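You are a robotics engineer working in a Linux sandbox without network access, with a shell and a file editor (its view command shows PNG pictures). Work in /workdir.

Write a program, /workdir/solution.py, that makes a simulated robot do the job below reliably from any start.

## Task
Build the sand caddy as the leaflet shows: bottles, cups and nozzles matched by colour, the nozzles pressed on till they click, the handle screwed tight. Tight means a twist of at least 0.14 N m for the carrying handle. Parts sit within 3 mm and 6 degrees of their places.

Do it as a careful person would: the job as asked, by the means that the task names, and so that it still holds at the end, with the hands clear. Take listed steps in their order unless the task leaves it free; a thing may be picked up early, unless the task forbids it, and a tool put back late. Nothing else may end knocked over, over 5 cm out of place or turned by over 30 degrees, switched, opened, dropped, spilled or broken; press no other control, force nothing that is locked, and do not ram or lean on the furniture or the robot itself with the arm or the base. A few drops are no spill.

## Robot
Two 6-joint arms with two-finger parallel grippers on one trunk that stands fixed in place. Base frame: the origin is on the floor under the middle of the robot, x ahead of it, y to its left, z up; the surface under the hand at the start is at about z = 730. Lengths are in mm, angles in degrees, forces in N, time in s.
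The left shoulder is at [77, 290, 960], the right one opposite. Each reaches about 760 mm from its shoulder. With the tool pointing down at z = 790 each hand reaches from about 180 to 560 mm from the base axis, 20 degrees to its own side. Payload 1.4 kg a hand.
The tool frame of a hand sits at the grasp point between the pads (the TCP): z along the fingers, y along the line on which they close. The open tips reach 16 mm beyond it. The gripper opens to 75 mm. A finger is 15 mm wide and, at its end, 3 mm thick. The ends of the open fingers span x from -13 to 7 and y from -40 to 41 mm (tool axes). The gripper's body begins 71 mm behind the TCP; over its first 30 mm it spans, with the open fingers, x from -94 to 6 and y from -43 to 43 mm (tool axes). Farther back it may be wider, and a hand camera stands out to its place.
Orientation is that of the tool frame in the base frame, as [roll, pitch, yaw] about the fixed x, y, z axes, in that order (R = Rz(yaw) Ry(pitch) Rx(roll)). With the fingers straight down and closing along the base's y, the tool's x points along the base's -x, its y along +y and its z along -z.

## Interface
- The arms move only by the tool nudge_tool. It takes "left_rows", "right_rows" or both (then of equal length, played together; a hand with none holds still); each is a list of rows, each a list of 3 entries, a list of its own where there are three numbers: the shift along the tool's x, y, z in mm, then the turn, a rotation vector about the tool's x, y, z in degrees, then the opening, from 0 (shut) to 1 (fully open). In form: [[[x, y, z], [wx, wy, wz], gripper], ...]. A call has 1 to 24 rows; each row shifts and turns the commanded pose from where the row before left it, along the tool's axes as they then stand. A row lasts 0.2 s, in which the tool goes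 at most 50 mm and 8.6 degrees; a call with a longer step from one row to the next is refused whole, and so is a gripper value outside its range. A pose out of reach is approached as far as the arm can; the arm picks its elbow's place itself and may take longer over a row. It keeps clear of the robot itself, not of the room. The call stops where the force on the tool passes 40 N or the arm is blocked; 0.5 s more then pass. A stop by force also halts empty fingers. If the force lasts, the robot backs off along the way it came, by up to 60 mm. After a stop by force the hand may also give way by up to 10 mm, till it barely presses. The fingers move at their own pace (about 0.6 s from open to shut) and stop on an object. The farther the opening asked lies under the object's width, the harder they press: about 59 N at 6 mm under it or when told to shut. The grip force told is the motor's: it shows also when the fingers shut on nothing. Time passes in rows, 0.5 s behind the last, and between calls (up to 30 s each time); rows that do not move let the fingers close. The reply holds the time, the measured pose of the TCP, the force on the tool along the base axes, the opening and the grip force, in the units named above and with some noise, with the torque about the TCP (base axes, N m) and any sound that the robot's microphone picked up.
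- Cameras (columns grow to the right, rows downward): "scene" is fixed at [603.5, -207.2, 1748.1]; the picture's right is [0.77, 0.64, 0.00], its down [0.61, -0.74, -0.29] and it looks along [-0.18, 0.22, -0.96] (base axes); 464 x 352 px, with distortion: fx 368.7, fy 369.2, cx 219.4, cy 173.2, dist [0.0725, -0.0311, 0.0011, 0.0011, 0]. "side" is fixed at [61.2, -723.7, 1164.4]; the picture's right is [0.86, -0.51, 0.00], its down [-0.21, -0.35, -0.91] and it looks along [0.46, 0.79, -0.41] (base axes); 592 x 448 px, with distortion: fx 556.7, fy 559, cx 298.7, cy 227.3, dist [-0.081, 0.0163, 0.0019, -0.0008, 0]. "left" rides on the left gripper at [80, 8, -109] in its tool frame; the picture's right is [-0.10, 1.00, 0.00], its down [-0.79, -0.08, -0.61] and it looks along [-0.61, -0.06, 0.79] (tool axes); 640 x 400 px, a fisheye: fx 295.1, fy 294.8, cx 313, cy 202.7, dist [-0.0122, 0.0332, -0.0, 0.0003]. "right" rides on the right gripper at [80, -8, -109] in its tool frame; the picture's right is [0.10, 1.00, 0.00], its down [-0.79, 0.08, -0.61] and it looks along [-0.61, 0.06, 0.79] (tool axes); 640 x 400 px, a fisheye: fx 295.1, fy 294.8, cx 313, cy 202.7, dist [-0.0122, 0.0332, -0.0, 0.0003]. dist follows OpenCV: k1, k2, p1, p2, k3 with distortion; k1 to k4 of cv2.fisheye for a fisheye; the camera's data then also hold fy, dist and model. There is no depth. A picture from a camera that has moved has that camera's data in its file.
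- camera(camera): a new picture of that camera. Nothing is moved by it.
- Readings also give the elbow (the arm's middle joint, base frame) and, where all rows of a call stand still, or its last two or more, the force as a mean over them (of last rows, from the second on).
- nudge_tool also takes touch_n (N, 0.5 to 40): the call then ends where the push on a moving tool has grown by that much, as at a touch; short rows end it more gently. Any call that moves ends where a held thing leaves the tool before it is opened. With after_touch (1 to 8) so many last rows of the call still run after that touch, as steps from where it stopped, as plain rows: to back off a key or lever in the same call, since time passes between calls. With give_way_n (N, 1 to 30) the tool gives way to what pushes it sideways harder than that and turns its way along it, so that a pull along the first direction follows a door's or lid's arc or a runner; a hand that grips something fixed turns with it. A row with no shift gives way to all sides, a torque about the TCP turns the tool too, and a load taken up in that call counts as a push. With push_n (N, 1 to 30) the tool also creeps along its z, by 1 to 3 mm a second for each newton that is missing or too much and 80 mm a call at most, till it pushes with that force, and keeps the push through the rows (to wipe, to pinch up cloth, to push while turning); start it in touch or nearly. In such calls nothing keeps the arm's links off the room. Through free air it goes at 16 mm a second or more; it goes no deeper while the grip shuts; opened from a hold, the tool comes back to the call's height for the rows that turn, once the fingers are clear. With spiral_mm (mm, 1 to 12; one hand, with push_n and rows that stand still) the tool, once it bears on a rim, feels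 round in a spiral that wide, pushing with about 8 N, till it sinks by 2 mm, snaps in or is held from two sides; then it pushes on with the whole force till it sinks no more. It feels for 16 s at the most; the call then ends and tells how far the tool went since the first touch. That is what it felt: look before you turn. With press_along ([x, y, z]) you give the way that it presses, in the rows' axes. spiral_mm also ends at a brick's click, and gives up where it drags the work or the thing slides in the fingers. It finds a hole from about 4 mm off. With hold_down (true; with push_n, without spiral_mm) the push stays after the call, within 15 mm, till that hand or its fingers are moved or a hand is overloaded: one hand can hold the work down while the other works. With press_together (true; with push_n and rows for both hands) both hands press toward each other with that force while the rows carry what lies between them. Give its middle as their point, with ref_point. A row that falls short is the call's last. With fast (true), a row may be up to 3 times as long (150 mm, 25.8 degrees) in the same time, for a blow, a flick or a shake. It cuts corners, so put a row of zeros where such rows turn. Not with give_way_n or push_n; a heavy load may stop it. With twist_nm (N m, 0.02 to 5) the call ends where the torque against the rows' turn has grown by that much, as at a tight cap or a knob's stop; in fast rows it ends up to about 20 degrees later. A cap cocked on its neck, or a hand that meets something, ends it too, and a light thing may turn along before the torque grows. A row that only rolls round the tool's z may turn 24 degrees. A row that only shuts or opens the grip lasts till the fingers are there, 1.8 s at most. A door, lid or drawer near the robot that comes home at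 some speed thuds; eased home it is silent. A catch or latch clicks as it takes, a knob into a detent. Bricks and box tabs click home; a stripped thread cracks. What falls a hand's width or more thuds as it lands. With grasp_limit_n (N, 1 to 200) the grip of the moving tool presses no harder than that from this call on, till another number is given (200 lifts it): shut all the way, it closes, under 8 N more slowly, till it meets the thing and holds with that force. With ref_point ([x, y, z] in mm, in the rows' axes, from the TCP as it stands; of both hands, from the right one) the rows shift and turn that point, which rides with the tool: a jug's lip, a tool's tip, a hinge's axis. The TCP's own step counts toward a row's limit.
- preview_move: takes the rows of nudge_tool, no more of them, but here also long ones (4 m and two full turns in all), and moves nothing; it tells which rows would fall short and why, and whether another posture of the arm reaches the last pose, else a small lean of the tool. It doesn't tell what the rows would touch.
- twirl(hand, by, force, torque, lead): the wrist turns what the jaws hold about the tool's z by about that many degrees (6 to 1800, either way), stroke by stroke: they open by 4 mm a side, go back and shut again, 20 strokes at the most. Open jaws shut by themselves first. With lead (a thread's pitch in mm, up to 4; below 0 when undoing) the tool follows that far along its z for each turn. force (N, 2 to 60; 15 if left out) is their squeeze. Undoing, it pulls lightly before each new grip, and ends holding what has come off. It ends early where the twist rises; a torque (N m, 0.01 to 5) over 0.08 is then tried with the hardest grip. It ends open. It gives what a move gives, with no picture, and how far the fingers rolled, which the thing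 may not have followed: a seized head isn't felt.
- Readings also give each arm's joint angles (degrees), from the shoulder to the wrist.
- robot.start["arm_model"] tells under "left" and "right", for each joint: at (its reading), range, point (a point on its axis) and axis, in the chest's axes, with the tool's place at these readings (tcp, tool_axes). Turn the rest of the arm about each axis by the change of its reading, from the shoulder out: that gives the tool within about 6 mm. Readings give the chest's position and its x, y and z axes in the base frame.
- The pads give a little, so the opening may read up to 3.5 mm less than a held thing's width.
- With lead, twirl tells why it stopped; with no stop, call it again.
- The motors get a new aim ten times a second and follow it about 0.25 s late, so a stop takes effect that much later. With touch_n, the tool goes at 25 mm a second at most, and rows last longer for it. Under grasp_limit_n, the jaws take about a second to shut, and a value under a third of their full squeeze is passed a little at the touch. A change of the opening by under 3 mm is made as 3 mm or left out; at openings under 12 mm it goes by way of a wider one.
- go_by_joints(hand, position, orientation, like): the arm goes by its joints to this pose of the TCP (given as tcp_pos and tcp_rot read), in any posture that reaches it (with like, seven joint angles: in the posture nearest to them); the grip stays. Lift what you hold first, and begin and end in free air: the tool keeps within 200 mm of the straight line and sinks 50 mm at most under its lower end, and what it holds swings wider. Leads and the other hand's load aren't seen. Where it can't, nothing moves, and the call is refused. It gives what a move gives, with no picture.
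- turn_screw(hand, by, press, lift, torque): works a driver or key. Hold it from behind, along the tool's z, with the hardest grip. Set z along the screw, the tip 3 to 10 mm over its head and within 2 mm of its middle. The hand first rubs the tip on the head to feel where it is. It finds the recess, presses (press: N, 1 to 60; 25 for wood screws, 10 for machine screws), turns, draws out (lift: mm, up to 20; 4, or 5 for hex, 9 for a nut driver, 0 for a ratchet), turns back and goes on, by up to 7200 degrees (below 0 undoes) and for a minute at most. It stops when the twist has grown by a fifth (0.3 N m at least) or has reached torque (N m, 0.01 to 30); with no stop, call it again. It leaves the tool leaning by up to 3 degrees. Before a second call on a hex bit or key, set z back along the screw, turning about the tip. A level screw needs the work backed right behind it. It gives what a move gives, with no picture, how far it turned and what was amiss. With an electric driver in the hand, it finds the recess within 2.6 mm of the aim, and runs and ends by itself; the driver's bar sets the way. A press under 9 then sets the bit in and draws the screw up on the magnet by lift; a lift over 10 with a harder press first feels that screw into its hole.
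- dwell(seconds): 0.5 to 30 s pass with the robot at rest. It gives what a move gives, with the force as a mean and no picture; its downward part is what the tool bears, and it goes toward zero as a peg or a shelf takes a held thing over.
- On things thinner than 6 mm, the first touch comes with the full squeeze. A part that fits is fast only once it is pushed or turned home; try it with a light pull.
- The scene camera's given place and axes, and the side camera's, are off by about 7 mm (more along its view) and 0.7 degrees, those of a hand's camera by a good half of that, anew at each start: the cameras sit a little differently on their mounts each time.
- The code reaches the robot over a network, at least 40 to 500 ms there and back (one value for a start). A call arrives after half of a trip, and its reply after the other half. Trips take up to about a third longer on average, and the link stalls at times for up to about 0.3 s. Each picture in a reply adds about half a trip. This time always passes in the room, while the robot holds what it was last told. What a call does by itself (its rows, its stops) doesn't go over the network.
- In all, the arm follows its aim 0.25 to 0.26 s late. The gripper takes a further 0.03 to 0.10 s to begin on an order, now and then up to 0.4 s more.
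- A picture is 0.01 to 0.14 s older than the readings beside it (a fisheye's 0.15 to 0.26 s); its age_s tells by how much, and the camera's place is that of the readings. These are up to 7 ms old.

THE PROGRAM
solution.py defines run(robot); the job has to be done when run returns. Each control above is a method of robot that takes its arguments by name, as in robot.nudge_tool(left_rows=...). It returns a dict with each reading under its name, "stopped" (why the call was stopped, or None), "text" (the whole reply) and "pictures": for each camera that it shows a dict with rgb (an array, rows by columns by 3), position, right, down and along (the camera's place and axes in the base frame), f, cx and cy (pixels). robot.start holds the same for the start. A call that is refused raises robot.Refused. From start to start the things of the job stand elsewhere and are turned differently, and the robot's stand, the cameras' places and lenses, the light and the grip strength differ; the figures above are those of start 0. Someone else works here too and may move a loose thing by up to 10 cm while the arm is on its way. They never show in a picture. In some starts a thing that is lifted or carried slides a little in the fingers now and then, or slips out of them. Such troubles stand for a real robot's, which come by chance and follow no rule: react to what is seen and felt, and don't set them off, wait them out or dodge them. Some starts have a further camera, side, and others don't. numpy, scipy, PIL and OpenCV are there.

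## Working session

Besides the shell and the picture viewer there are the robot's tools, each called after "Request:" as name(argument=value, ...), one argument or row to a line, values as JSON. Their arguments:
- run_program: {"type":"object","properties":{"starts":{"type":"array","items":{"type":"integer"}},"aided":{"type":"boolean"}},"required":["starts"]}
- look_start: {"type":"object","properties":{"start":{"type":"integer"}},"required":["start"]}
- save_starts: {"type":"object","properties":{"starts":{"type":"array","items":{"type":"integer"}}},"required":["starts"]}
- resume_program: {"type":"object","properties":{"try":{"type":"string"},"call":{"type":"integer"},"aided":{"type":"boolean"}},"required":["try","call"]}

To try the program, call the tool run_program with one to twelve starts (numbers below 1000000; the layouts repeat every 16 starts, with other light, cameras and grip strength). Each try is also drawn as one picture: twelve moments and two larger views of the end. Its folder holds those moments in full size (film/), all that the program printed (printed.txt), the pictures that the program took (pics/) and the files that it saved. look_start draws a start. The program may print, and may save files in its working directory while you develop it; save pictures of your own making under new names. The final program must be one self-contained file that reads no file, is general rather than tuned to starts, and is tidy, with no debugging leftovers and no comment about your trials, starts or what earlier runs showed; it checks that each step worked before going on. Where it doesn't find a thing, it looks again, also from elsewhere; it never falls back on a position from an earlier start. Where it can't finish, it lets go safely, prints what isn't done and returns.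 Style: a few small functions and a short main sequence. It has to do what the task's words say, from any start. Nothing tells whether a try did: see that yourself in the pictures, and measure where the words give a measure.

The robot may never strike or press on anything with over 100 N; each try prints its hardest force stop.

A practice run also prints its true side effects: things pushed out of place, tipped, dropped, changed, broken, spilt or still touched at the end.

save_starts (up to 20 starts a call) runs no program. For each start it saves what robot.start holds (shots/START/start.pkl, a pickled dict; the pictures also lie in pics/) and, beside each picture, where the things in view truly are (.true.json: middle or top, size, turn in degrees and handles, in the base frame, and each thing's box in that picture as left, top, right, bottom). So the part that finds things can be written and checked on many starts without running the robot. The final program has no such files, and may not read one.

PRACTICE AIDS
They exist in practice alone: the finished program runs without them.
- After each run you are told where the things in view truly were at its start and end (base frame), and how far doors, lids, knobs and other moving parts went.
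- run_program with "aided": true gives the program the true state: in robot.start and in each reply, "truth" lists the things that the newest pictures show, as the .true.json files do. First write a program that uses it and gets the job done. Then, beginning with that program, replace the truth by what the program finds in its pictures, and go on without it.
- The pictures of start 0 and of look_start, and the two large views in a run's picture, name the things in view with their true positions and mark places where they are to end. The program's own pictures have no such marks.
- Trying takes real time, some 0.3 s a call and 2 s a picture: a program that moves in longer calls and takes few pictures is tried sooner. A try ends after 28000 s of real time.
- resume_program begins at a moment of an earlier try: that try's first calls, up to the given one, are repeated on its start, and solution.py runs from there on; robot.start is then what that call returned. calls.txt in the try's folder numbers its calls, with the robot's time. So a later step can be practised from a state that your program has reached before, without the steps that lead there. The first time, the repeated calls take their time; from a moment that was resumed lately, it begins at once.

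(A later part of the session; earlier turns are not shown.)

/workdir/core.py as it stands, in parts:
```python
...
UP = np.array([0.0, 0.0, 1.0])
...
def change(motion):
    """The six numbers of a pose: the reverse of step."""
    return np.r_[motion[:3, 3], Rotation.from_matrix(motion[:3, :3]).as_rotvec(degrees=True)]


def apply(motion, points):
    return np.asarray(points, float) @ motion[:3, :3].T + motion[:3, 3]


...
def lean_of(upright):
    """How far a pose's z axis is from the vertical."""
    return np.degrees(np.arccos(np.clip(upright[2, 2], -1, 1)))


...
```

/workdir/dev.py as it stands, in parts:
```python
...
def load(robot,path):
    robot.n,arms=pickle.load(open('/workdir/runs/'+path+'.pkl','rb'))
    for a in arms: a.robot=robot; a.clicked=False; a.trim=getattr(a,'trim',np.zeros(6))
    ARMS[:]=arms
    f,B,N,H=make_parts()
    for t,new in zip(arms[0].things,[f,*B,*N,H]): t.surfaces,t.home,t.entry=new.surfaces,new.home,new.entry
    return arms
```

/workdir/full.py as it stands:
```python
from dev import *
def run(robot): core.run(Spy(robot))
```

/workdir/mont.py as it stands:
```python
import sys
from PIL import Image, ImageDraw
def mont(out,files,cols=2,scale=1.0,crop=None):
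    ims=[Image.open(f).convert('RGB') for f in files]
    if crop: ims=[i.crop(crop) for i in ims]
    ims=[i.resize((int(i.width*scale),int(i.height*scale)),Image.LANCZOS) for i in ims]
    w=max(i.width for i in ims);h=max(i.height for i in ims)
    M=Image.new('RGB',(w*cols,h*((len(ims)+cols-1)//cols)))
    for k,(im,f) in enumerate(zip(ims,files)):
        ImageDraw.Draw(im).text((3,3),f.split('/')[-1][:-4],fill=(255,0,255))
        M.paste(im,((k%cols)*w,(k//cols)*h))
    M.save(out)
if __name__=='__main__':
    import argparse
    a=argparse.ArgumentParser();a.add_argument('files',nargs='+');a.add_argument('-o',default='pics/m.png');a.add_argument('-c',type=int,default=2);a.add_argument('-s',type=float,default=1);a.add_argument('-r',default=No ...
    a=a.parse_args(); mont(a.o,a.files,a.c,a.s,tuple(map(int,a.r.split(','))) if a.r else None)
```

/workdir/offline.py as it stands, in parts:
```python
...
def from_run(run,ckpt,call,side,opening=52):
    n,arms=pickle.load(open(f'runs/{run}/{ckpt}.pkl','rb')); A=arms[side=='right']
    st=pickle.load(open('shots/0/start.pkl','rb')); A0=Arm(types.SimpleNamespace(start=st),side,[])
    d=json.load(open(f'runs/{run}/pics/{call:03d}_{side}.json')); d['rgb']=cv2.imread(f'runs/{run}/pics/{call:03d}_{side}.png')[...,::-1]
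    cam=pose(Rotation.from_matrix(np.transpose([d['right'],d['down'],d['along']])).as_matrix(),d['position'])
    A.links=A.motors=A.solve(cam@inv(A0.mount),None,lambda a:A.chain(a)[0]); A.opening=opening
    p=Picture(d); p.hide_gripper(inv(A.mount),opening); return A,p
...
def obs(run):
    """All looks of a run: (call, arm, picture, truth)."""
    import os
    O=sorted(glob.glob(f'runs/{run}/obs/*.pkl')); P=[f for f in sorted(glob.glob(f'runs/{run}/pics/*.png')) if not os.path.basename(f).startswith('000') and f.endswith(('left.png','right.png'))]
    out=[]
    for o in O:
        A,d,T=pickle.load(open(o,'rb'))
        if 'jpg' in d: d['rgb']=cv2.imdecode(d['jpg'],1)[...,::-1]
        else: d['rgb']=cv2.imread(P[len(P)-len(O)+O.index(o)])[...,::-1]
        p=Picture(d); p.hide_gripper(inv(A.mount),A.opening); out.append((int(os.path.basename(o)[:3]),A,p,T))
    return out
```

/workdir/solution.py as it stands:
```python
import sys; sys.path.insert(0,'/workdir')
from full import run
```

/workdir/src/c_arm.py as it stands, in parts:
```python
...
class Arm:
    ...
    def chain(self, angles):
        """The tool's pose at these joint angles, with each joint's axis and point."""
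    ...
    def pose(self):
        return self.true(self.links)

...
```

View /workdir/pics/m.png

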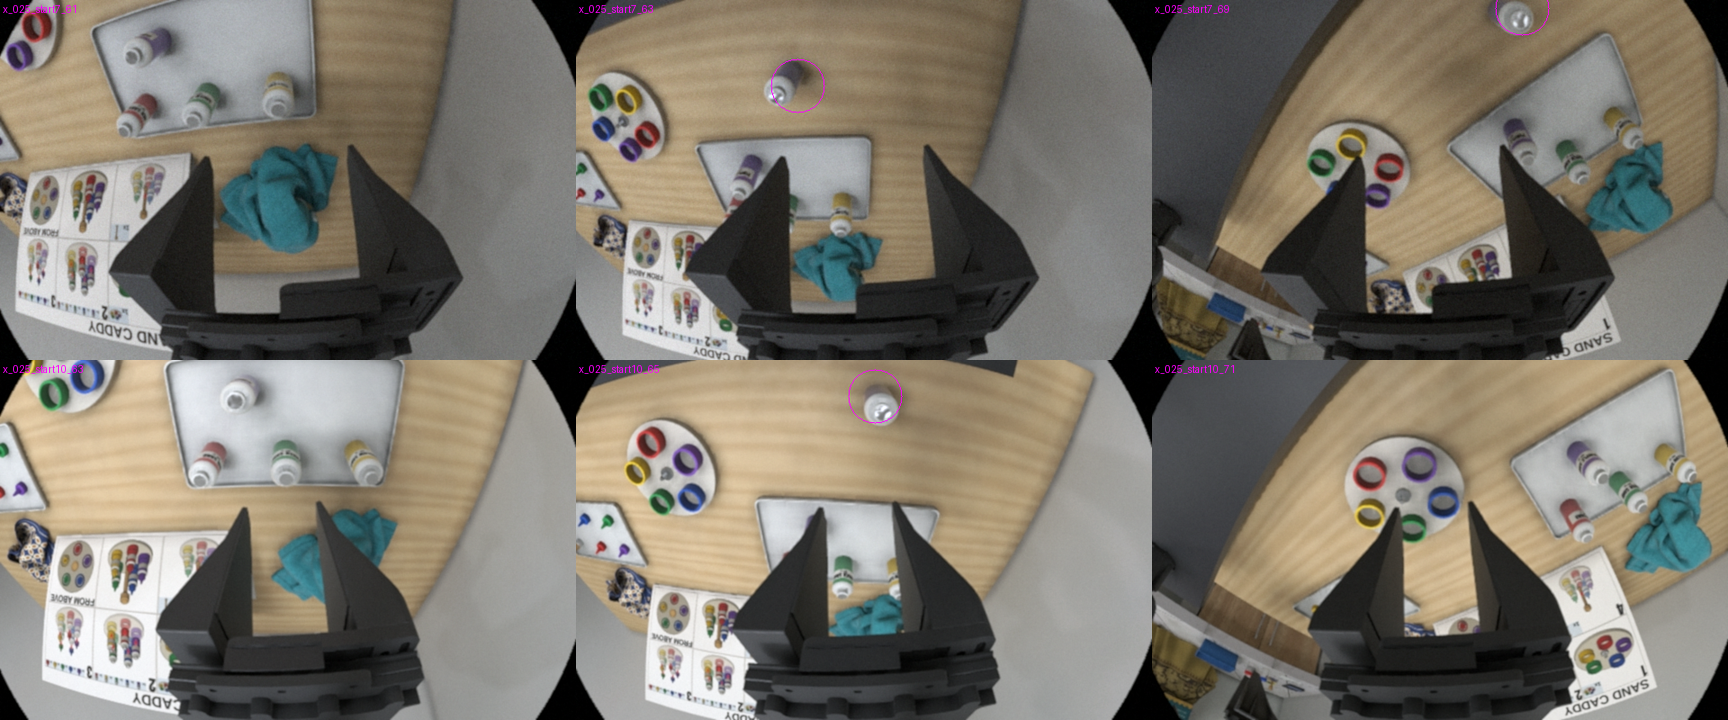

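View /workdir/pics/m2.png

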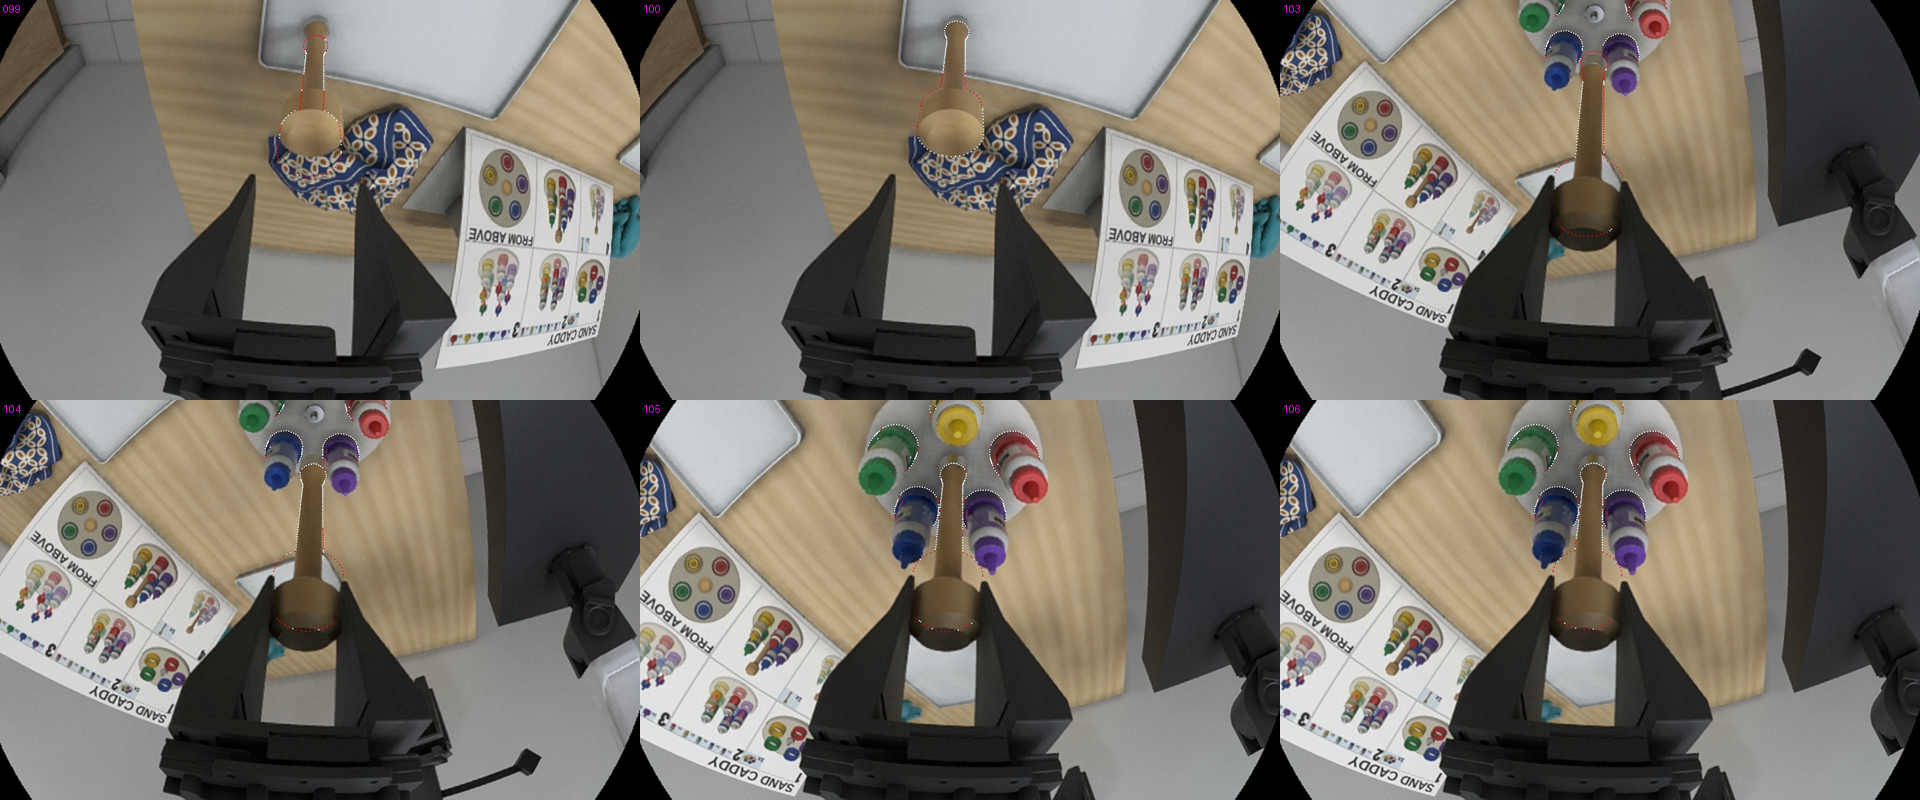

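```bash
cd /workdir && cat > t26.py <<'E'
from offline import *
import sys
for run in sys.argv[1:]:
  print(run)
  O=obs(run)
  for i,(n,A,p,T) in enumerate(O):
    H=A.things[-1]; F=A.things[0]
    if H.place is not None and A.side=='right' and (H.carrier is not None or norm(A.pose[:2,3]-H.pose[:2,3])<60):
        t=T['carrying handle']; off=np.array(T['caddy foot']['centre'][:2])-F.pose[:2,3]
        print(n,'est',apply(H.pose,UP*78.5),'lean',round(lean_of(H.pose),1),'true',t['centre'],t['tilt'],'footoff',off,'tcp in handle',(inv(H.pose)@A.pose)[:3,3],'tilt',round(180-lean_of(A.pose),1))
E
python3 t26.py 025_start4 025_start5 025_start8 025_start9 025_start6; for s in 5 6 8 9; do sed -n '/SAVED before_handle/,$p' runs/025_start$s/dev.txt | grep 'fit\|LOWER' | cut -c1-150; echo; done
```

```text
025_start4
368 est [ 532.97 -289.13  810.76] lean 0.0 true [553.0, -268.0, 812.0] 0 footoff [2.8  5.74] tcp in handle [  0.99  -1.54 184.88] tilt 17.4
376 est [315.91  56.32 930.47] lean 0.7 true [322.0, 72.0, 935.0] 1 footoff [2.8  5.74] tcp in handle [  1.07  -0.11 147.79] tilt 17.7
378 est [314.21  51.56 847.57] lean 1.4 true [319.0, 62.0, 853.0] 8 footoff [1.34 7.68] tcp in handle [  3.14   0.06 149.11] tilt 10.1
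025_start5
357 est [ 474.7  -443.98  810.3 ] lean 0.0 true [500.0, -420.0, 812.0] 0 footoff [-0.69  8.04] tcp in handle [  0.05   0.12 190.84] tilt 11.8
363 est [312.96 -25.85 931.41] lean 0.6 true [309.0, -19.0, 935.0] 1 footoff [-0.69  8.04] tcp in handle [ -1.31   0.26 145.93] tilt 11.4
365 est [315.03 -27.38 854.72] lean 0.3 true [312.0, -21.0, 857.0] 0 footoff [-1.81  8.54] tcp in handle [ -0.89  -0.37 144.84] tilt 11.9
445 est [316.57 -28.63 828.5 ] lean 0.0 true [315.0, -20.0, 829.0] 0 footoff [-1.57  8.63] tcp in handle [ -1.4   -0.88 190.34] tilt 10.3
025_start8
405 est [ 505.44 -359.85  810.51] lean 0.0 true [489.0, -343.0, 812.0] 0 footoff [-8.73 14.68] tcp in handle [  0.41  -1.43 187.96] tilt 12.0
411 est [324.46   9.53 927.42] lean 0.8 true [314.0, 22.0, 929.0] 1 footoff [-8.73 14.68] tcp in handle [  1.75  -0.23 144.69] tilt 11.3
413 est [326.17   9.89 850.55] lean 0.7 true [315.0, 23.0, 853.0] 1 footoff [-9.79 14.36] tcp in handle [  2.35  -0.48 144.35] tilt 11.0
452 est [328.88   9.38 933.57] lean 0.1 true [321.0, 23.0, 933.0] 0 footoff [-10.49  14.86] tcp in handle [  3.76  -0.09 141.65] tilt 12.1
454 est [326.3    9.19 850.08] lean 0.6 true [316.0, 22.0, 851.0] 1 footoff [-8.83 13.67] tcp in handle [  3.37  -0.49 143.4 ] tilt 10.8
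535 est [327.27  12.09 828.5 ] lean 0.0 true [318.0, 26.0, 829.0] 0 footoff [-9.27 13.91] tcp in handle [  0.87   0.18 188.34] tilt 10.7
025_start9
350 est [ 491.69 -425.3   809.81] lean 0.0 true [484.0, -398.0, 812.0] 0 footoff [-5.37 23.77] tcp in handle [ -1.44  -1.58 190.14] tilt 11.9
357 est [318.34 -25.63 930.04] lean 0.4 true [310.0, -2.0, 933.0] 0 footoff [-5.37 23.77] tcp in handle [ -1.14   0.36 144.82] tilt 11.6
359 est [320.29 -25.3  852.54] lean 0.1 true [313.0, -3.0, 855.0] 0 footoff [-6.39 24.1 ] tcp in handle [ -0.96  -0.34 143.83] tilt 11.8
453 est [322.68 -27.15 828.5 ] lean 0.0 true [316.0, -3.0, 829.0] 0 footoff [-6.68 24.15] tcp in handle [  1.08  -1.38 186.29] tilt 10.0
025_start6
379 est [ 469.29 -336.63  810.75] lean 0.0 true [471.0, -340.0, 812.0] 0 footoff [ 0.1  -6.81] tcp in handle [  0.62  -3.11 188.43] tilt 11.9
385 est [316.    16.18 932.91] lean 0.7 true [315.0, 9.0, 935.0] 1 footoff [ 0.1  -6.81] tcp in handle [ -0.6    0.29 144.76] tilt 11.5
387 est [319.23  14.38 851.55] lean 0.3 true [318.0, 6.0, 853.0] 0 footoff [-0.53 -7.  ] tcp in handle [ -0.85  -0.18 144.31] tilt 11.6
497 est [320.52  16.14 828.5 ] lean 0.0 true [320.0, 9.0, 829.0] 0 footoff [-0.52 -7.14] tcp in handle [ -0.07   2.66 187.55] tilt 9.8
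   fit 119 call 357 handle:0.76/131 moved [0.75 0.83 0.1 ] pass [ 0.03 -0.06  0.06] 0.1s
   fit 120 call 363 handle:0.98/130 foot:0.83/133 moved [-0.18  1.11  1.09  0.42 -0.2  -1.07  0.6   0.11] pass [0.03 0.13 0.  ] 0.1s
   fit 121 call 363 handle:0.98/128 foot:0.83/133 moved [-0.32  1.14  1.3   0.46 -0.27 -1.07  0.6   0.11] pass [0.03 0.13 0.  ] 0.2s
   fit 122 call 365 handle:0.99/128 foot:0.80/189 moved [-0.67 -0.08  0.48  0.16 -0.04  0.25  0.07 -0.28] pass [-0.02 -0.01 -0.01] 0.2s
   fit 123 call 365 handle:0.99/128 foot:0.80/189 moved [-0.83 -0.11  0.65  0.15 -0.1   0.25  0.07 -0.28] pass [-0.02 -0.01 -0.01] 0.2s
LOWER handle call 372 aim [-0.  5. 14.] at [-1.43  5.1  11.76] sunk 1.95 lean 0.1 F [-0.9 -0.5  1.9]
LOWER handle call 377 aim [ 0.  0. 14.] at [-0.42 -0.69  8.97] sunk 4.90 lean 0.0 F [0.3 1.3 0.9]
   fit 124 call 445 handle:0.93/127 foot:0.81/186 moved [ 0.14 -0.75 -0.66 -0.65  0.1  -0.1  -0.56  0.21] pass [ 0.04 -0.    0.  ] 0.2s

   fit 124 call 379 handle:0.83/129 moved [-0.7   0.41  0.07] pass [-0.02 -0.02  0.05] 0.1s
   fit 125 call 385 handle:0.95/128 foot:0.81/126 moved [ 0.32  1.02  0.46  0.48 -0.06 -0.66 -0.06 -0.07] pass [ 0.04  0.04 -0.  ] 0.1s
   fit 126 call 385 handle:0.95/128 foot:0.81/126 moved [ 0.32  1.06  0.48  0.51 -0.08 -0.66 -0.06 -0.07] pass [ 0.04  0.04 -0.  ] 0.2s
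   fit 127 call 387 handle:0.95/128 foot:0.69/207 moved [-0.2  -0.12  0.12  0.01 -0.02 -0.03 -0.13 -0.08] pass [ 0.02 -0.01  0.06] 0.1s
   fit 128 call 387 handle:0.95/128 foot:0.69/207 moved [-0.26 -0.13  0.19  0.02 -0.04 -0.03 -0.13 -0.08] pass [ 0.02 -0.01  0.06] 0.2s
LOWER handle call 394 aim [-0.  5. 14.] at [-1.76  5.06 11.75] sunk 1.50 lean 0.2 F [0.8 0.9 5. ]
LOWER handle call 401 aim [ 0.  0. 14.] at [-2.23 -0.36 13.13] sunk 0.00 lean 0.2 F [ 0.4 -0.4  5.8]
LOWER handle call 407 aim [ 0.  0. 14.] at [-0.54  0.33 12.43] sunk 1.38 lean 0.1 F [0.3 0.6 1.3]
LOWER handle call 412 aim [ 1.3 -0.  14. ] at [ 2.6   0.78 13.21] sunk -0.35 lean 0.2 F [1.5 0.9 7.6]
LOWER handle call 417 aim [-1.3  0.  14. ] at [-0.61 -0.24  7.41] sunk 6.55 lean 0.2 F [ 0.6 -0.3  0.3]
   fit 129 call 497 handle:0.98/127 foot:0.80/188 moved [ 0.32 -0.59 -0.73 -0.48  0.22  0.14 -0.17  0.04] pass [ 0.01 -0.02 -0.02] 0.1s

   fit 128 call 405 handle:0.81/124 moved [-0.89 -1.7  -0.14] pass [-0.04  0.11 -0.08] 0.1s
   fit 129 call 411 handle:0.94/127 foot:0.76/149 moved [-0.14 -0.14  0.32 -0.33 -0.4  -0.3   1.06  0.13] pass [0.07 0.07 0.02] 0.1s
   fit 130 call 411 handle:0.95/127 foot:0.76/149 moved [-0.21 -0.15  0.42 -0.33 -0.43 -0.3   1.06  0.13] pass [0.07 0.07 0.02] 0.2s
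   fit 131 call 413 handle:1.00/126 foot:0.70/211 moved [-0.76 -0.12  0.23  0.13  0.36  0.53  0.69 -0.2 ] pass [0.03 0.1  0.12] 0.1s
   fit 132 call 413 handle:1.00/126 foot:0.70/211 moved [-0.91 -0.14  0.37  0.14  0.34  0.53  0.69 -0.2 ] pass [0.03 0.1  0.12] 0.2s
LOWER handle call 418 aim [ 0.  5. 14.] at [-0.9   6.43 11.12] sunk 2.49 lean 0.1 F [ 0.4 -1.1  2.6]
LOWER handle call 423 aim [ 0.  0. 14.] at [ 2.81 -0.5  13.74] sunk -0.51 lean 0.5 F [1.1 1.1 5.1]
LOWER handle call 428 aim [ 0.  0. 14.] at [-0.79 -0.43 13.81] sunk -0.50 lean 0.3 F [0.5 0.3 4.6]
LOWER handle call 434 aim [ 1.3  0.  14. ] at [ 1.67  0.2  14.09] sunk -0.71 lean 0.3 F [0.4 0.7 4.1]
LOWER handle call 439 aim [-1.3 -0.  14. ] at [ 0.38  0.06 14.04] sunk -0.77 lean 0.5 F [1.2 1.  4.9]
LOWER handle call 443 aim [ 0.   1.3 14. ] at [-0.25  1.   13.35] sunk -0.58 lean 0.1 F [0.9 1.7 8.2]
LOWER handle call 448 aim [-0.  -1.3 14. ] at [ 2.71 -2.33 13.62] sunk -0.22 lean 0.7 F [-1.1  0.2  4. ]
   fit 133 call 452 handle:0.96/125 foot:0.71/126 moved [ 1.04  0.29 -1.78 -0.1  -0.57 -1.23 -1.63  0.49] pass [-0.01 -0.23  0.  ] 0.1s
   fit 134 call 452 handle:0.96/127 foot:0.70/127 moved [ 1.66  0.34 -2.59 -0.03 -0.33 -1.23 -1.63  0.49] pass [-0.01 -0.23  0.  ] 0.2s
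   fit 135 call 454 handle:0.93/127 foot:0.75/220 moved [-0.07 -0.13 -0.45  0.07  0.41  0.25  0.44 -0.24] pass [0.04 0.05 0.17] 0.1s
   fit 136 call 454 handle:0.93/127 foot:0.75/220 moved [ 0.03 -0.13 -0.58  0.06  0.46  0.25  0.44 -0.24] pass [0.04 0.05 0.17] 0.2s
LOWER handle call 461 aim [ 0.  5. 14.] at [-1.17  5.54 11.54] sunk 1.67 lean 0.2 F [0.4 0.4 5.3]
LOWER handle call 468 aim [ 0.  0. 14.] at [-1.24 -0.15  6.69] sunk 7.37 lean 0.2 F [-1.1 -0.2 -0.4]
   fit 137 call 535 handle:0.85/124 foot:0.81/187 moved [ 0.56 -0.2   0.02  0.26 -0.29  2.32 -0.63 -0.28] pass [ 0.09  0.22 -0.02] 0.1s

   fit 108 call 350 handle:0.89/126 moved [1.11 0.35 0.13] pass [ 0.05 -0.04  0.07] 0.1s
   fit 109 call 357 handle:0.97/124 foot:0.84/128 moved [-0.02  1.05  1.    0.31 -0.13 -0.72  0.8  -0.18] pass [ 0.03  0.11 -0.03] 0.1s
   fit 110 call 357 handle:0.97/124 foot:0.84/129 moved [-0.14  1.08  1.16  0.33 -0.18 -0.72  0.8  -0.18] pass [ 0.03  0.11 -0.03] 0.2s
   fit 111 call 359 handle:0.90/124 foot:0.76/187 moved [-0.35 -0.    0.19  0.02  0.09 -0.23  0.19  0.1 ] pass [ 0.    0.03 -0.05] 0.1s
   fit 112 call 359 handle:0.90/124 foot:0.76/187 moved [-0.41 -0.    0.26  0.01  0.07 -0.23  0.19  0.1 ] pass [ 0.    0.03 -0.05] 0.2s
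LOWER handle call 363 aim [ 0.  5. 14.] at [-0.11  5.27 11.57] sunk 1.44 lean 0.4 F [ 1.2 -0.6  6.6]
LOWER handle call 368 aim [ 0.  0. 14.] at [-0.15  0.09  6.29] sunk 7.80 lean 0.2 F [ 0.3  1.6 -0.6]
   fit 113 call 453 handle:0.98/126 foot:0.71/187 moved [-0.01 -0.26 -0.83 -0.45  0.25  0.34 -1.52  0.22] pass [ 0.07 -0.13 -0.02] 0.2s
```

```bash
cd /workdir && python3 mont.py runs/025_start4/fit/{099,100,104,106}.jpg -c 4 -s 1.2 -r 440,0,840,560 -o pics/m2.png
```

```text
(no output)
```

View /workdir/pics/m2.png

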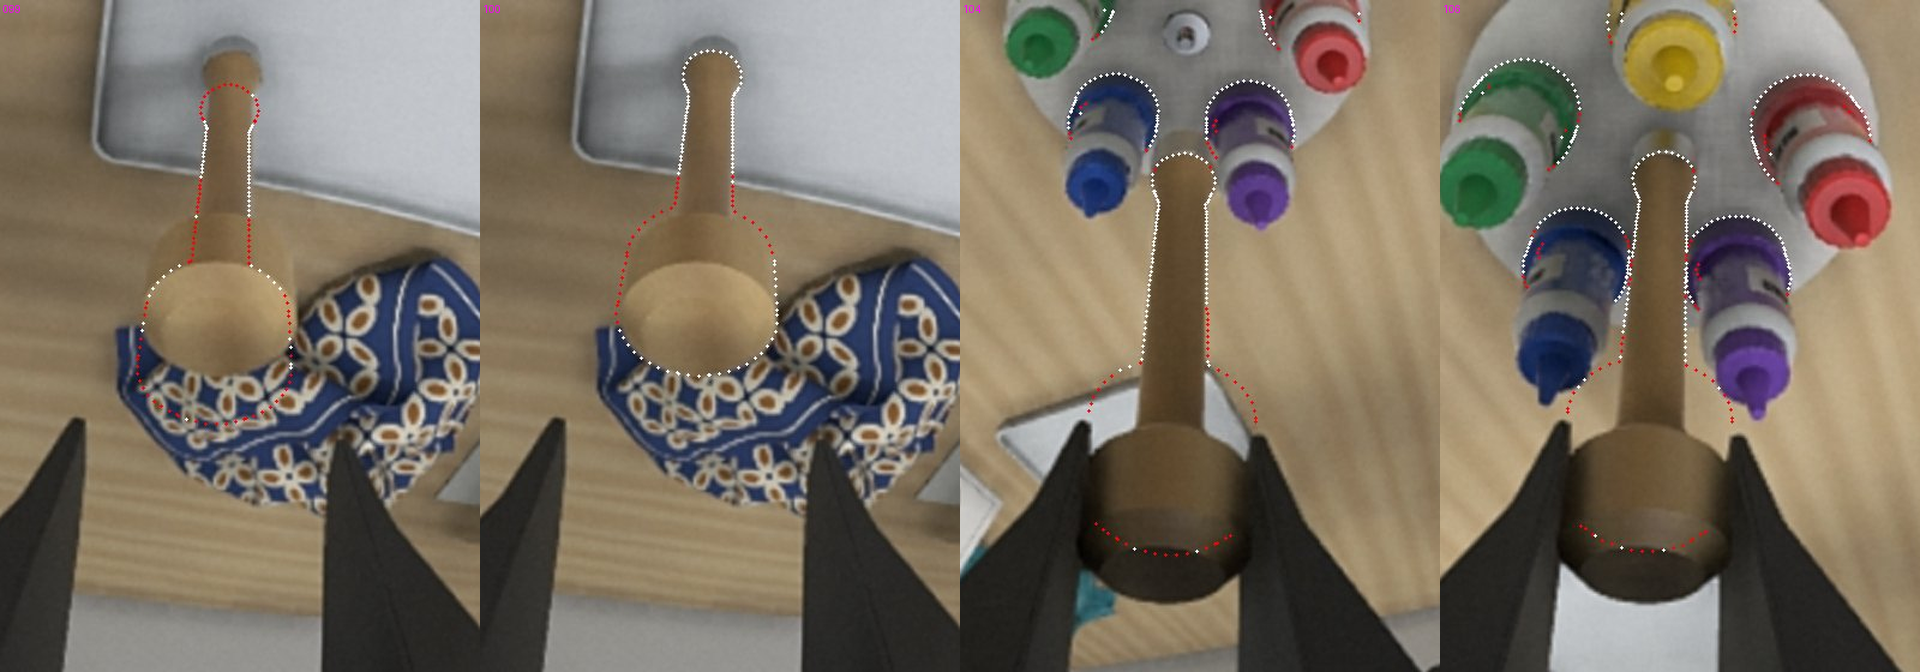

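```bash
cd /workdir && cat > t27.py <<'E'
from offline import *
import sys
for run in sys.argv[1:]:
  out=[]; ref={}
  for o in sorted(glob.glob(f'runs/{run}/obs/*.pkl')):
    A,d,T=pickle.load(open(o,'rb'))
    cam=pose(Rotation.from_matrix(np.transpose([d['right'],d['down'],d['along']])).as_matrix(),d['position'])
    m=inv(A.chain(A.motors)[0])@cam
    ref.setdefault(A.side,[]).append((o[-7:-4],m,d.get('age_s'),A.motors))
  for side,l in ref.items():
    med=np.median([change(m) [:3] for _,m,_,_ in l],0); m0=min(l,key=lambda e:norm(e[1][:3,3]-med))[1]
    for n,m,age,q in l:
        c=change(inv(m0)@m)
        if norm(c[:3])>0.7: print(run,side,n,c,age,q)
E
python3 t27.py 025_start4 025_start5 025_start8 025_start9 025_start6 025_start11; sed -n 365,372p runs/025_start4/calls.txt
```

```text
025_start4 left 011 [ 0.27 -0.06 -0.65 -0.17  0.01 -0.01] 0.235 [27.69 35.98 83.4  47.47 97.39 37.04]
025_start4 right 220 [-0.29 -2.67 -0.01  0.67  0.1   0.15] 0.174 [22.55 71.41 33.55 59.75 87.96 -4.49]
025_start4 right 278 [ 0.68 -0.01  0.18 -0.06  0.02 -0.08] 0.169 [49.42 50.82 55.09 60.25 87.84 -6.29]
025_start4 right 342 [ 0.55 -0.01  0.48  0.19  0.04  0.02] 0.167 [ 18.35  67.79  41.44  70.99 118.6   80.11]
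025_start4 right 368 [-0.14  1.14  0.04 -0.19  0.02  0.01] 0.154 [ 3.22 55.55 36.8  73.9  88.82 -3.18]
025_start8 right 535 [-0.1   0.49  0.54 -0.06  0.08  0.03] 0.191 [ 51.34  33.22  68.73  78.01 101.77  99.41]
025_start6 left 186 [-0.37 -0.62 -0.08  0.04 -0.08 -0.  ] 0.185 [ 56.17  29.43 102.28  45.57  80.77 -58.49]
365 473.8 s camera
366 474.5 s preview_move
367 478.6 s nudge_tool
368 478.8 s camera
369 481.3 s nudge_tool
370 482.6 s nudge_tool
371 483.6 s nudge_tool
372 484.9 s nudge_tool
```

```bash
cd /workdir && cp solution.py solution_full_stub.py && cat > exp11.py <<'E'
import cv2,numpy as np
def run(robot):
    s=robot.start
    print({k:v for k,v in s.items() if k.startswith(('right_t','right_j','t')) and k not in('text','truth')})
    for i in range(3):
        r=robot.camera(camera='right'); p=r['pictures']['right']; cv2.imwrite(f'peek_{i}.png',np.asarray(p['rgb'])[...,::-1])
        print(r['t'],p['position'],p['along'],p.get('age_s'),r['right_joint angles'],[(t['name'],t['centre'],t['tilt']) for t in r['truth'] if 'handle' in t['name']])
        robot.dwell(seconds=0.5)
E
cp exp11.py solution.py
```

```text
(no output)
```

Request:
resume_program(
  try="025_start4",
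  call=367,
  aided=true,
)

```text
start 4: the program crashed; ended at 479 s after 1 calls; force stops 0; side effects: none; picture: runs/026_start4/film.png
truly, at the start (base frame, mm): caddy foot middle [492.0, 107.0, 747.0], turned -105.0 degrees; red sand bottle middle [542.0, 311.0, 772.0], turned -142.0 degrees; yellow sand bottle middle [550.0, 499.0, 772.0], turned -67.0 degrees; green sand bottle middle [548.0, 405.0, 772.0], turned -92.0 degrees; blue sand bottle middle [449.0, 445.0, 772.0], turned 112.0 degrees; purple sand bottle middle [460.0, 362.0, 772.0], turned -67.0 degrees; red nozzle middle [554.0, -173.0, 749.0], turned -91.0 degrees; yellow nozzle middle [467.0, -258.0, 749.0], turned -91.0 degrees; green nozzle middle [471.0, -88.0, 749.0], turned -91.0 degrees; blue nozzle middle [470.0, -172.0, 749.0], turned -91.0 degrees; purple nozzle middle [554.0, -88.0, 749.0], turned -91.0 degrees; carrying handle middle [553.0, -268.0, 812.0], turned -91.0 degrees; nozzle tray middle [514.0, -177.0, 738.0], turned -91.0 degrees; bottle tray middle [506.0, 406.0, 737.0], turned -92.0 degrees
truly, at the end (base frame, mm): caddy foot middle [319.0, 62.0, 747.0], turned -102.0 degrees; red sand bottle middle [264.0, 72.0, 782.0], turned 69.0 degrees; yellow sand bottle middle [291.0, 14.0, 782.0], turned -160.0 degrees; green sand bottle middle [356.0, 20.0, 782.0], turned -167.0 degrees; blue sand bottle middle [370.0, 84.0, 782.0], turned 57.0 degrees; purple sand bottle middle [313.0, 118.0, 782.0], turned -112.0 degrees; red nozzle middle [264.0, 72.0, 828.0], turned 58.0 degrees; yellow nozzle middle [291.0, 14.0, 827.0], turned -42.0 degrees; green nozzle middle [356.0, 20.0, 827.0], turned -70.0 degrees; blue nozzle middle [370.0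, 84.0, 827.0], turned -56.0 degrees; purple nozzle middle [313.0, 118.0, 827.0], turned -54.0 degrees; carrying handle middle [553.0, -268.0, 812.0], turned -91.0 degrees; nozzle tray middle [514.0, -177.0, 738.0], turned -91.0 degrees; batik mat middle [731.0, -192.0, 754.0], its own corners [[811.0, -151.0, 731.0], [729.0, -289.0, 733.0], [788.0, -240.0, 754.0], [672.0, -124.0, 731.0]], 22% lying open; bottle tray middle [506.0, 406.0, 737.0], turned -92.0 degrees
{'t': 478.6, 'right_tcp_pos': [559.1, -270.8, 915.9], 'right_tcp_rot': [179.6, 13.8, -173.5], 'right_torque': [0.01, -0.02, 0.03], 'right_joint angles': [3.2, 55.8, 0.0, 36.3, 74.2, 88.8, -3.2]}
Traceback (most recent call last):
  File "solution.py", line 7, in run
    print(r['t'],p['position'],p['along'],p.get('age_s'),r['right_joint angles'],[(t['name'],t['centre'],t['tilt']) for t in r['truth'] if 'handle' in t['name']])
          ~^^^^^
KeyError: 't'
```

```bash
cd /workdir && cat > exp11.py <<'E'
import cv2,numpy as np
def run(robot):
    for i in range(3):
        r=robot.camera(camera='right'); p=r['pictures']['right']; cv2.imwrite(f'peek_{i}.png',np.asarray(p['rgb'])[...,::-1])
        print(list(r),r['text'][:200],p['position'],p['along'],p.get('age_s'),[(t['name'],t['centre'],t['tilt']) for t in r['truth'] if 'handle' in t['name']])
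        r=robot.dwell(seconds=0.5); print(r['right_tcp_pos'],r['right_joint angles'],r['right_wrist_force'])
E
cp exp11.py solution.py
```

```text
(no output)
```

Request:
resume_program(
  try="025_start4",
  call=367,
  aided=true,
)

```text
start 4: the program ran to its end; ended at 483 s after 6 calls; force stops 0; side effects: none; picture: runs/027_start4/film.png
truly, at the start (base frame, mm): caddy foot middle [492.0, 107.0, 747.0], turned -105.0 degrees; red sand bottle middle [542.0, 311.0, 772.0], turned -142.0 degrees; yellow sand bottle middle [550.0, 499.0, 772.0], turned -67.0 degrees; green sand bottle middle [548.0, 405.0, 772.0], turned -92.0 degrees; blue sand bottle middle [449.0, 445.0, 772.0], turned 112.0 degrees; purple sand bottle middle [460.0, 362.0, 772.0], turned -67.0 degrees; red nozzle middle [554.0, -173.0, 749.0], turned -91.0 degrees; yellow nozzle middle [467.0, -258.0, 749.0], turned -91.0 degrees; green nozzle middle [471.0, -88.0, 749.0], turned -91.0 degrees; blue nozzle middle [470.0, -172.0, 749.0], turned -91.0 degrees; purple nozzle middle [554.0, -88.0, 749.0], turned -91.0 degrees; carrying handle middle [553.0, -268.0, 812.0], turned -91.0 degrees; nozzle tray middle [514.0, -177.0, 738.0], turned -91.0 degrees; bottle tray middle [506.0, 406.0, 737.0], turned -92.0 degrees
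truly, at the end (base frame, mm): caddy foot middle [319.0, 62.0, 747.0], turned -102.0 degrees; red sand bottle middle [264.0, 72.0, 782.0], turned 69.0 degrees; yellow sand bottle middle [291.0, 14.0, 782.0], turned -160.0 degrees; green sand bottle middle [356.0, 20.0, 782.0], turned -167.0 degrees; blue sand bottle middle [370.0, 84.0, 782.0], turned 57.0 degrees; purple sand bottle middle [313.0, 118.0, 782.0], turned -112.0 degrees; red nozzle middle [264.0, 72.0, 828.0], turned 58.0 degrees; yellow nozzle middle [291.0, 14.0, 827.0], turned -42.0 degrees; green nozzle middle [356.0, 20.0, 827.0], turned -70.0 degrees; blue nozzle middle [370.0, 84.0, 827.0], turned -56.0 degrees; purple nozzle middle [313.0, 118.0, 827.0], turned -54.0 degrees; carrying handle middle [553.0, -268.0, 812.0], turned -91.0 degrees; nozzle tray middle [514.0, -177.0, 738.0], turned -91.0 degrees; batik mat middle [731.0, -192.0, 754.0], its own corners [[811.0, -151.0, 731.0], [729.0, -289.0, 733.0], [788.0, -240.0, 754.0], [672.0, -124.0, 731.0]], 22% lying open; bottle tray middle [506.0, 406.0, 737.0], turned -92.0 degrees
['stopped', 'text', 'taken', 'truth', 'pictures'] taken [ 457.6 -291.8 1003.6] [ 0.7702  0.1558 -0.6185] 0.167 [('carrying handle', [553.0, -268.0, 812.0], 0)]
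[558.2, -271.2, 915.0] [3.2, 55.9, 0.0, 36.3, 74.3, 88.8, -3.3] [2.0, 0.9, 1.6]
['stopped', 'text', 'taken', 'truth', 'pictures'] taken [ 456.9 -291.8 1002.3] [ 0.7647  0.1554 -0.6254] 0.18 [('carrying handle', [553.0, -268.0, 812.0], 0)]
[558.1, -271.2, 914.9] [3.2, 55.9, 0.0, 36.3, 74.3, 88.8, -3.3] [3.2, 1.0, -0.5]
['stopped', 'text', 'taken', 'truth', 'pictures'] taken [ 456.8 -291.8 1002.2] [ 0.7646  0.1553 -0.6256] 0.176 [('carrying handle', [553.0, -268.0, 812.0], 0)]
[558.1, -271.3, 914.9] [3.2, 55.8, 0.0, 36.4, 74.3, 88.8, -3.3] [2.9, 0.1, 1.0]
```

```bash
cd /workdir && python3 mont.py runs/025_start4/pics/368_right.png runs/027_start4/peek_{0,1,2}.png -c 4 -s 2 -r 220,0,420,280 -o pics/m2.png; cat runs/025_start4/pics/368_right.json | tr -d ' \n'
```

```text
Traceback (most recent call last):
  File "/workdir/mont.py", line 16, in <module>
    a=a.parse_args(); mont(a.o,a.files,a.c,a.s,tuple(map(int,a.r.split(','))) if a.r else None)
                      ~~~~^^^^^^^^^^^^^^^^^^^^^^^^^^^^^^^^^^^^^^^^^^^^^^^^^^^^^^^^^^^^^^^^^^^^^
  File "/workdir/mont.py", line 4, in mont
    ims=[Image.open(f).convert('RGB') for f in files]
         ~~~~~~~~~~^^^
FileNotFoundError: [Errno 2] No such file or directory: 'runs/025_start4/pics/368_right.png'
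cat: runs/025_start4/pics/368_right.json: No such file or directory
```

View /workdir/pics/m2.png

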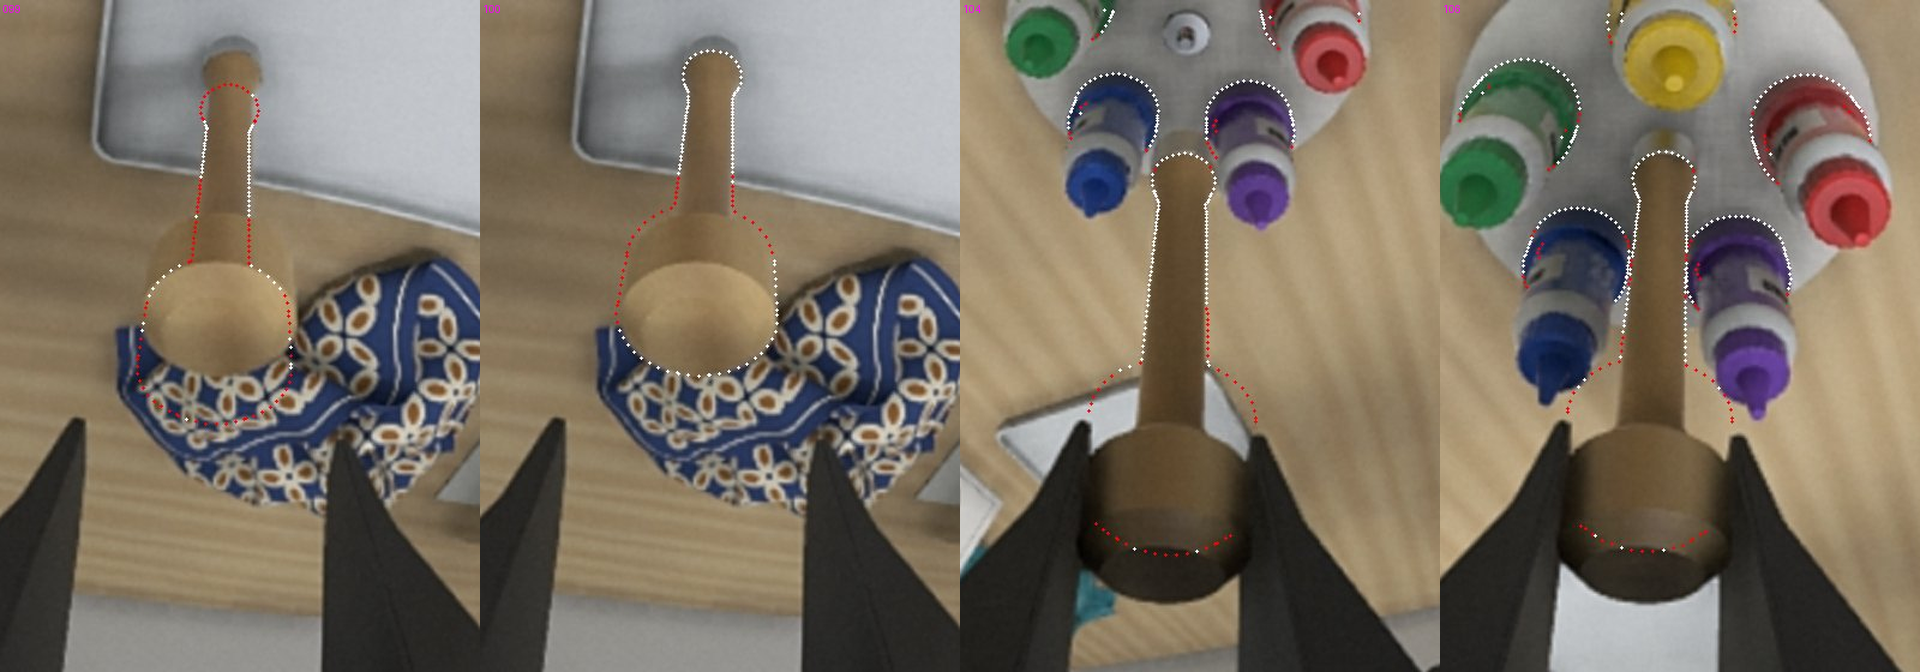

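```bash
cd /workdir && python3 -c "
import pickle,cv2,core
A,d,T=pickle.load(open('runs/025_start4/obs/368.pkl','rb')); cv2.imwrite('pics/o368.png',cv2.imdecode(d['jpg'],1)); print(d['position'],d['along'],d['age_s'])"; python3 mont.py pics/o368.png runs/027_start4/peek_{0,1,2}.png -c 4 -s 2 -r 220,0,420,280 -o pics/m2.png
```

```text
[ 457.4 -291.6 1003.7] [ 0.7705  0.1555 -0.6181] 0.154
```

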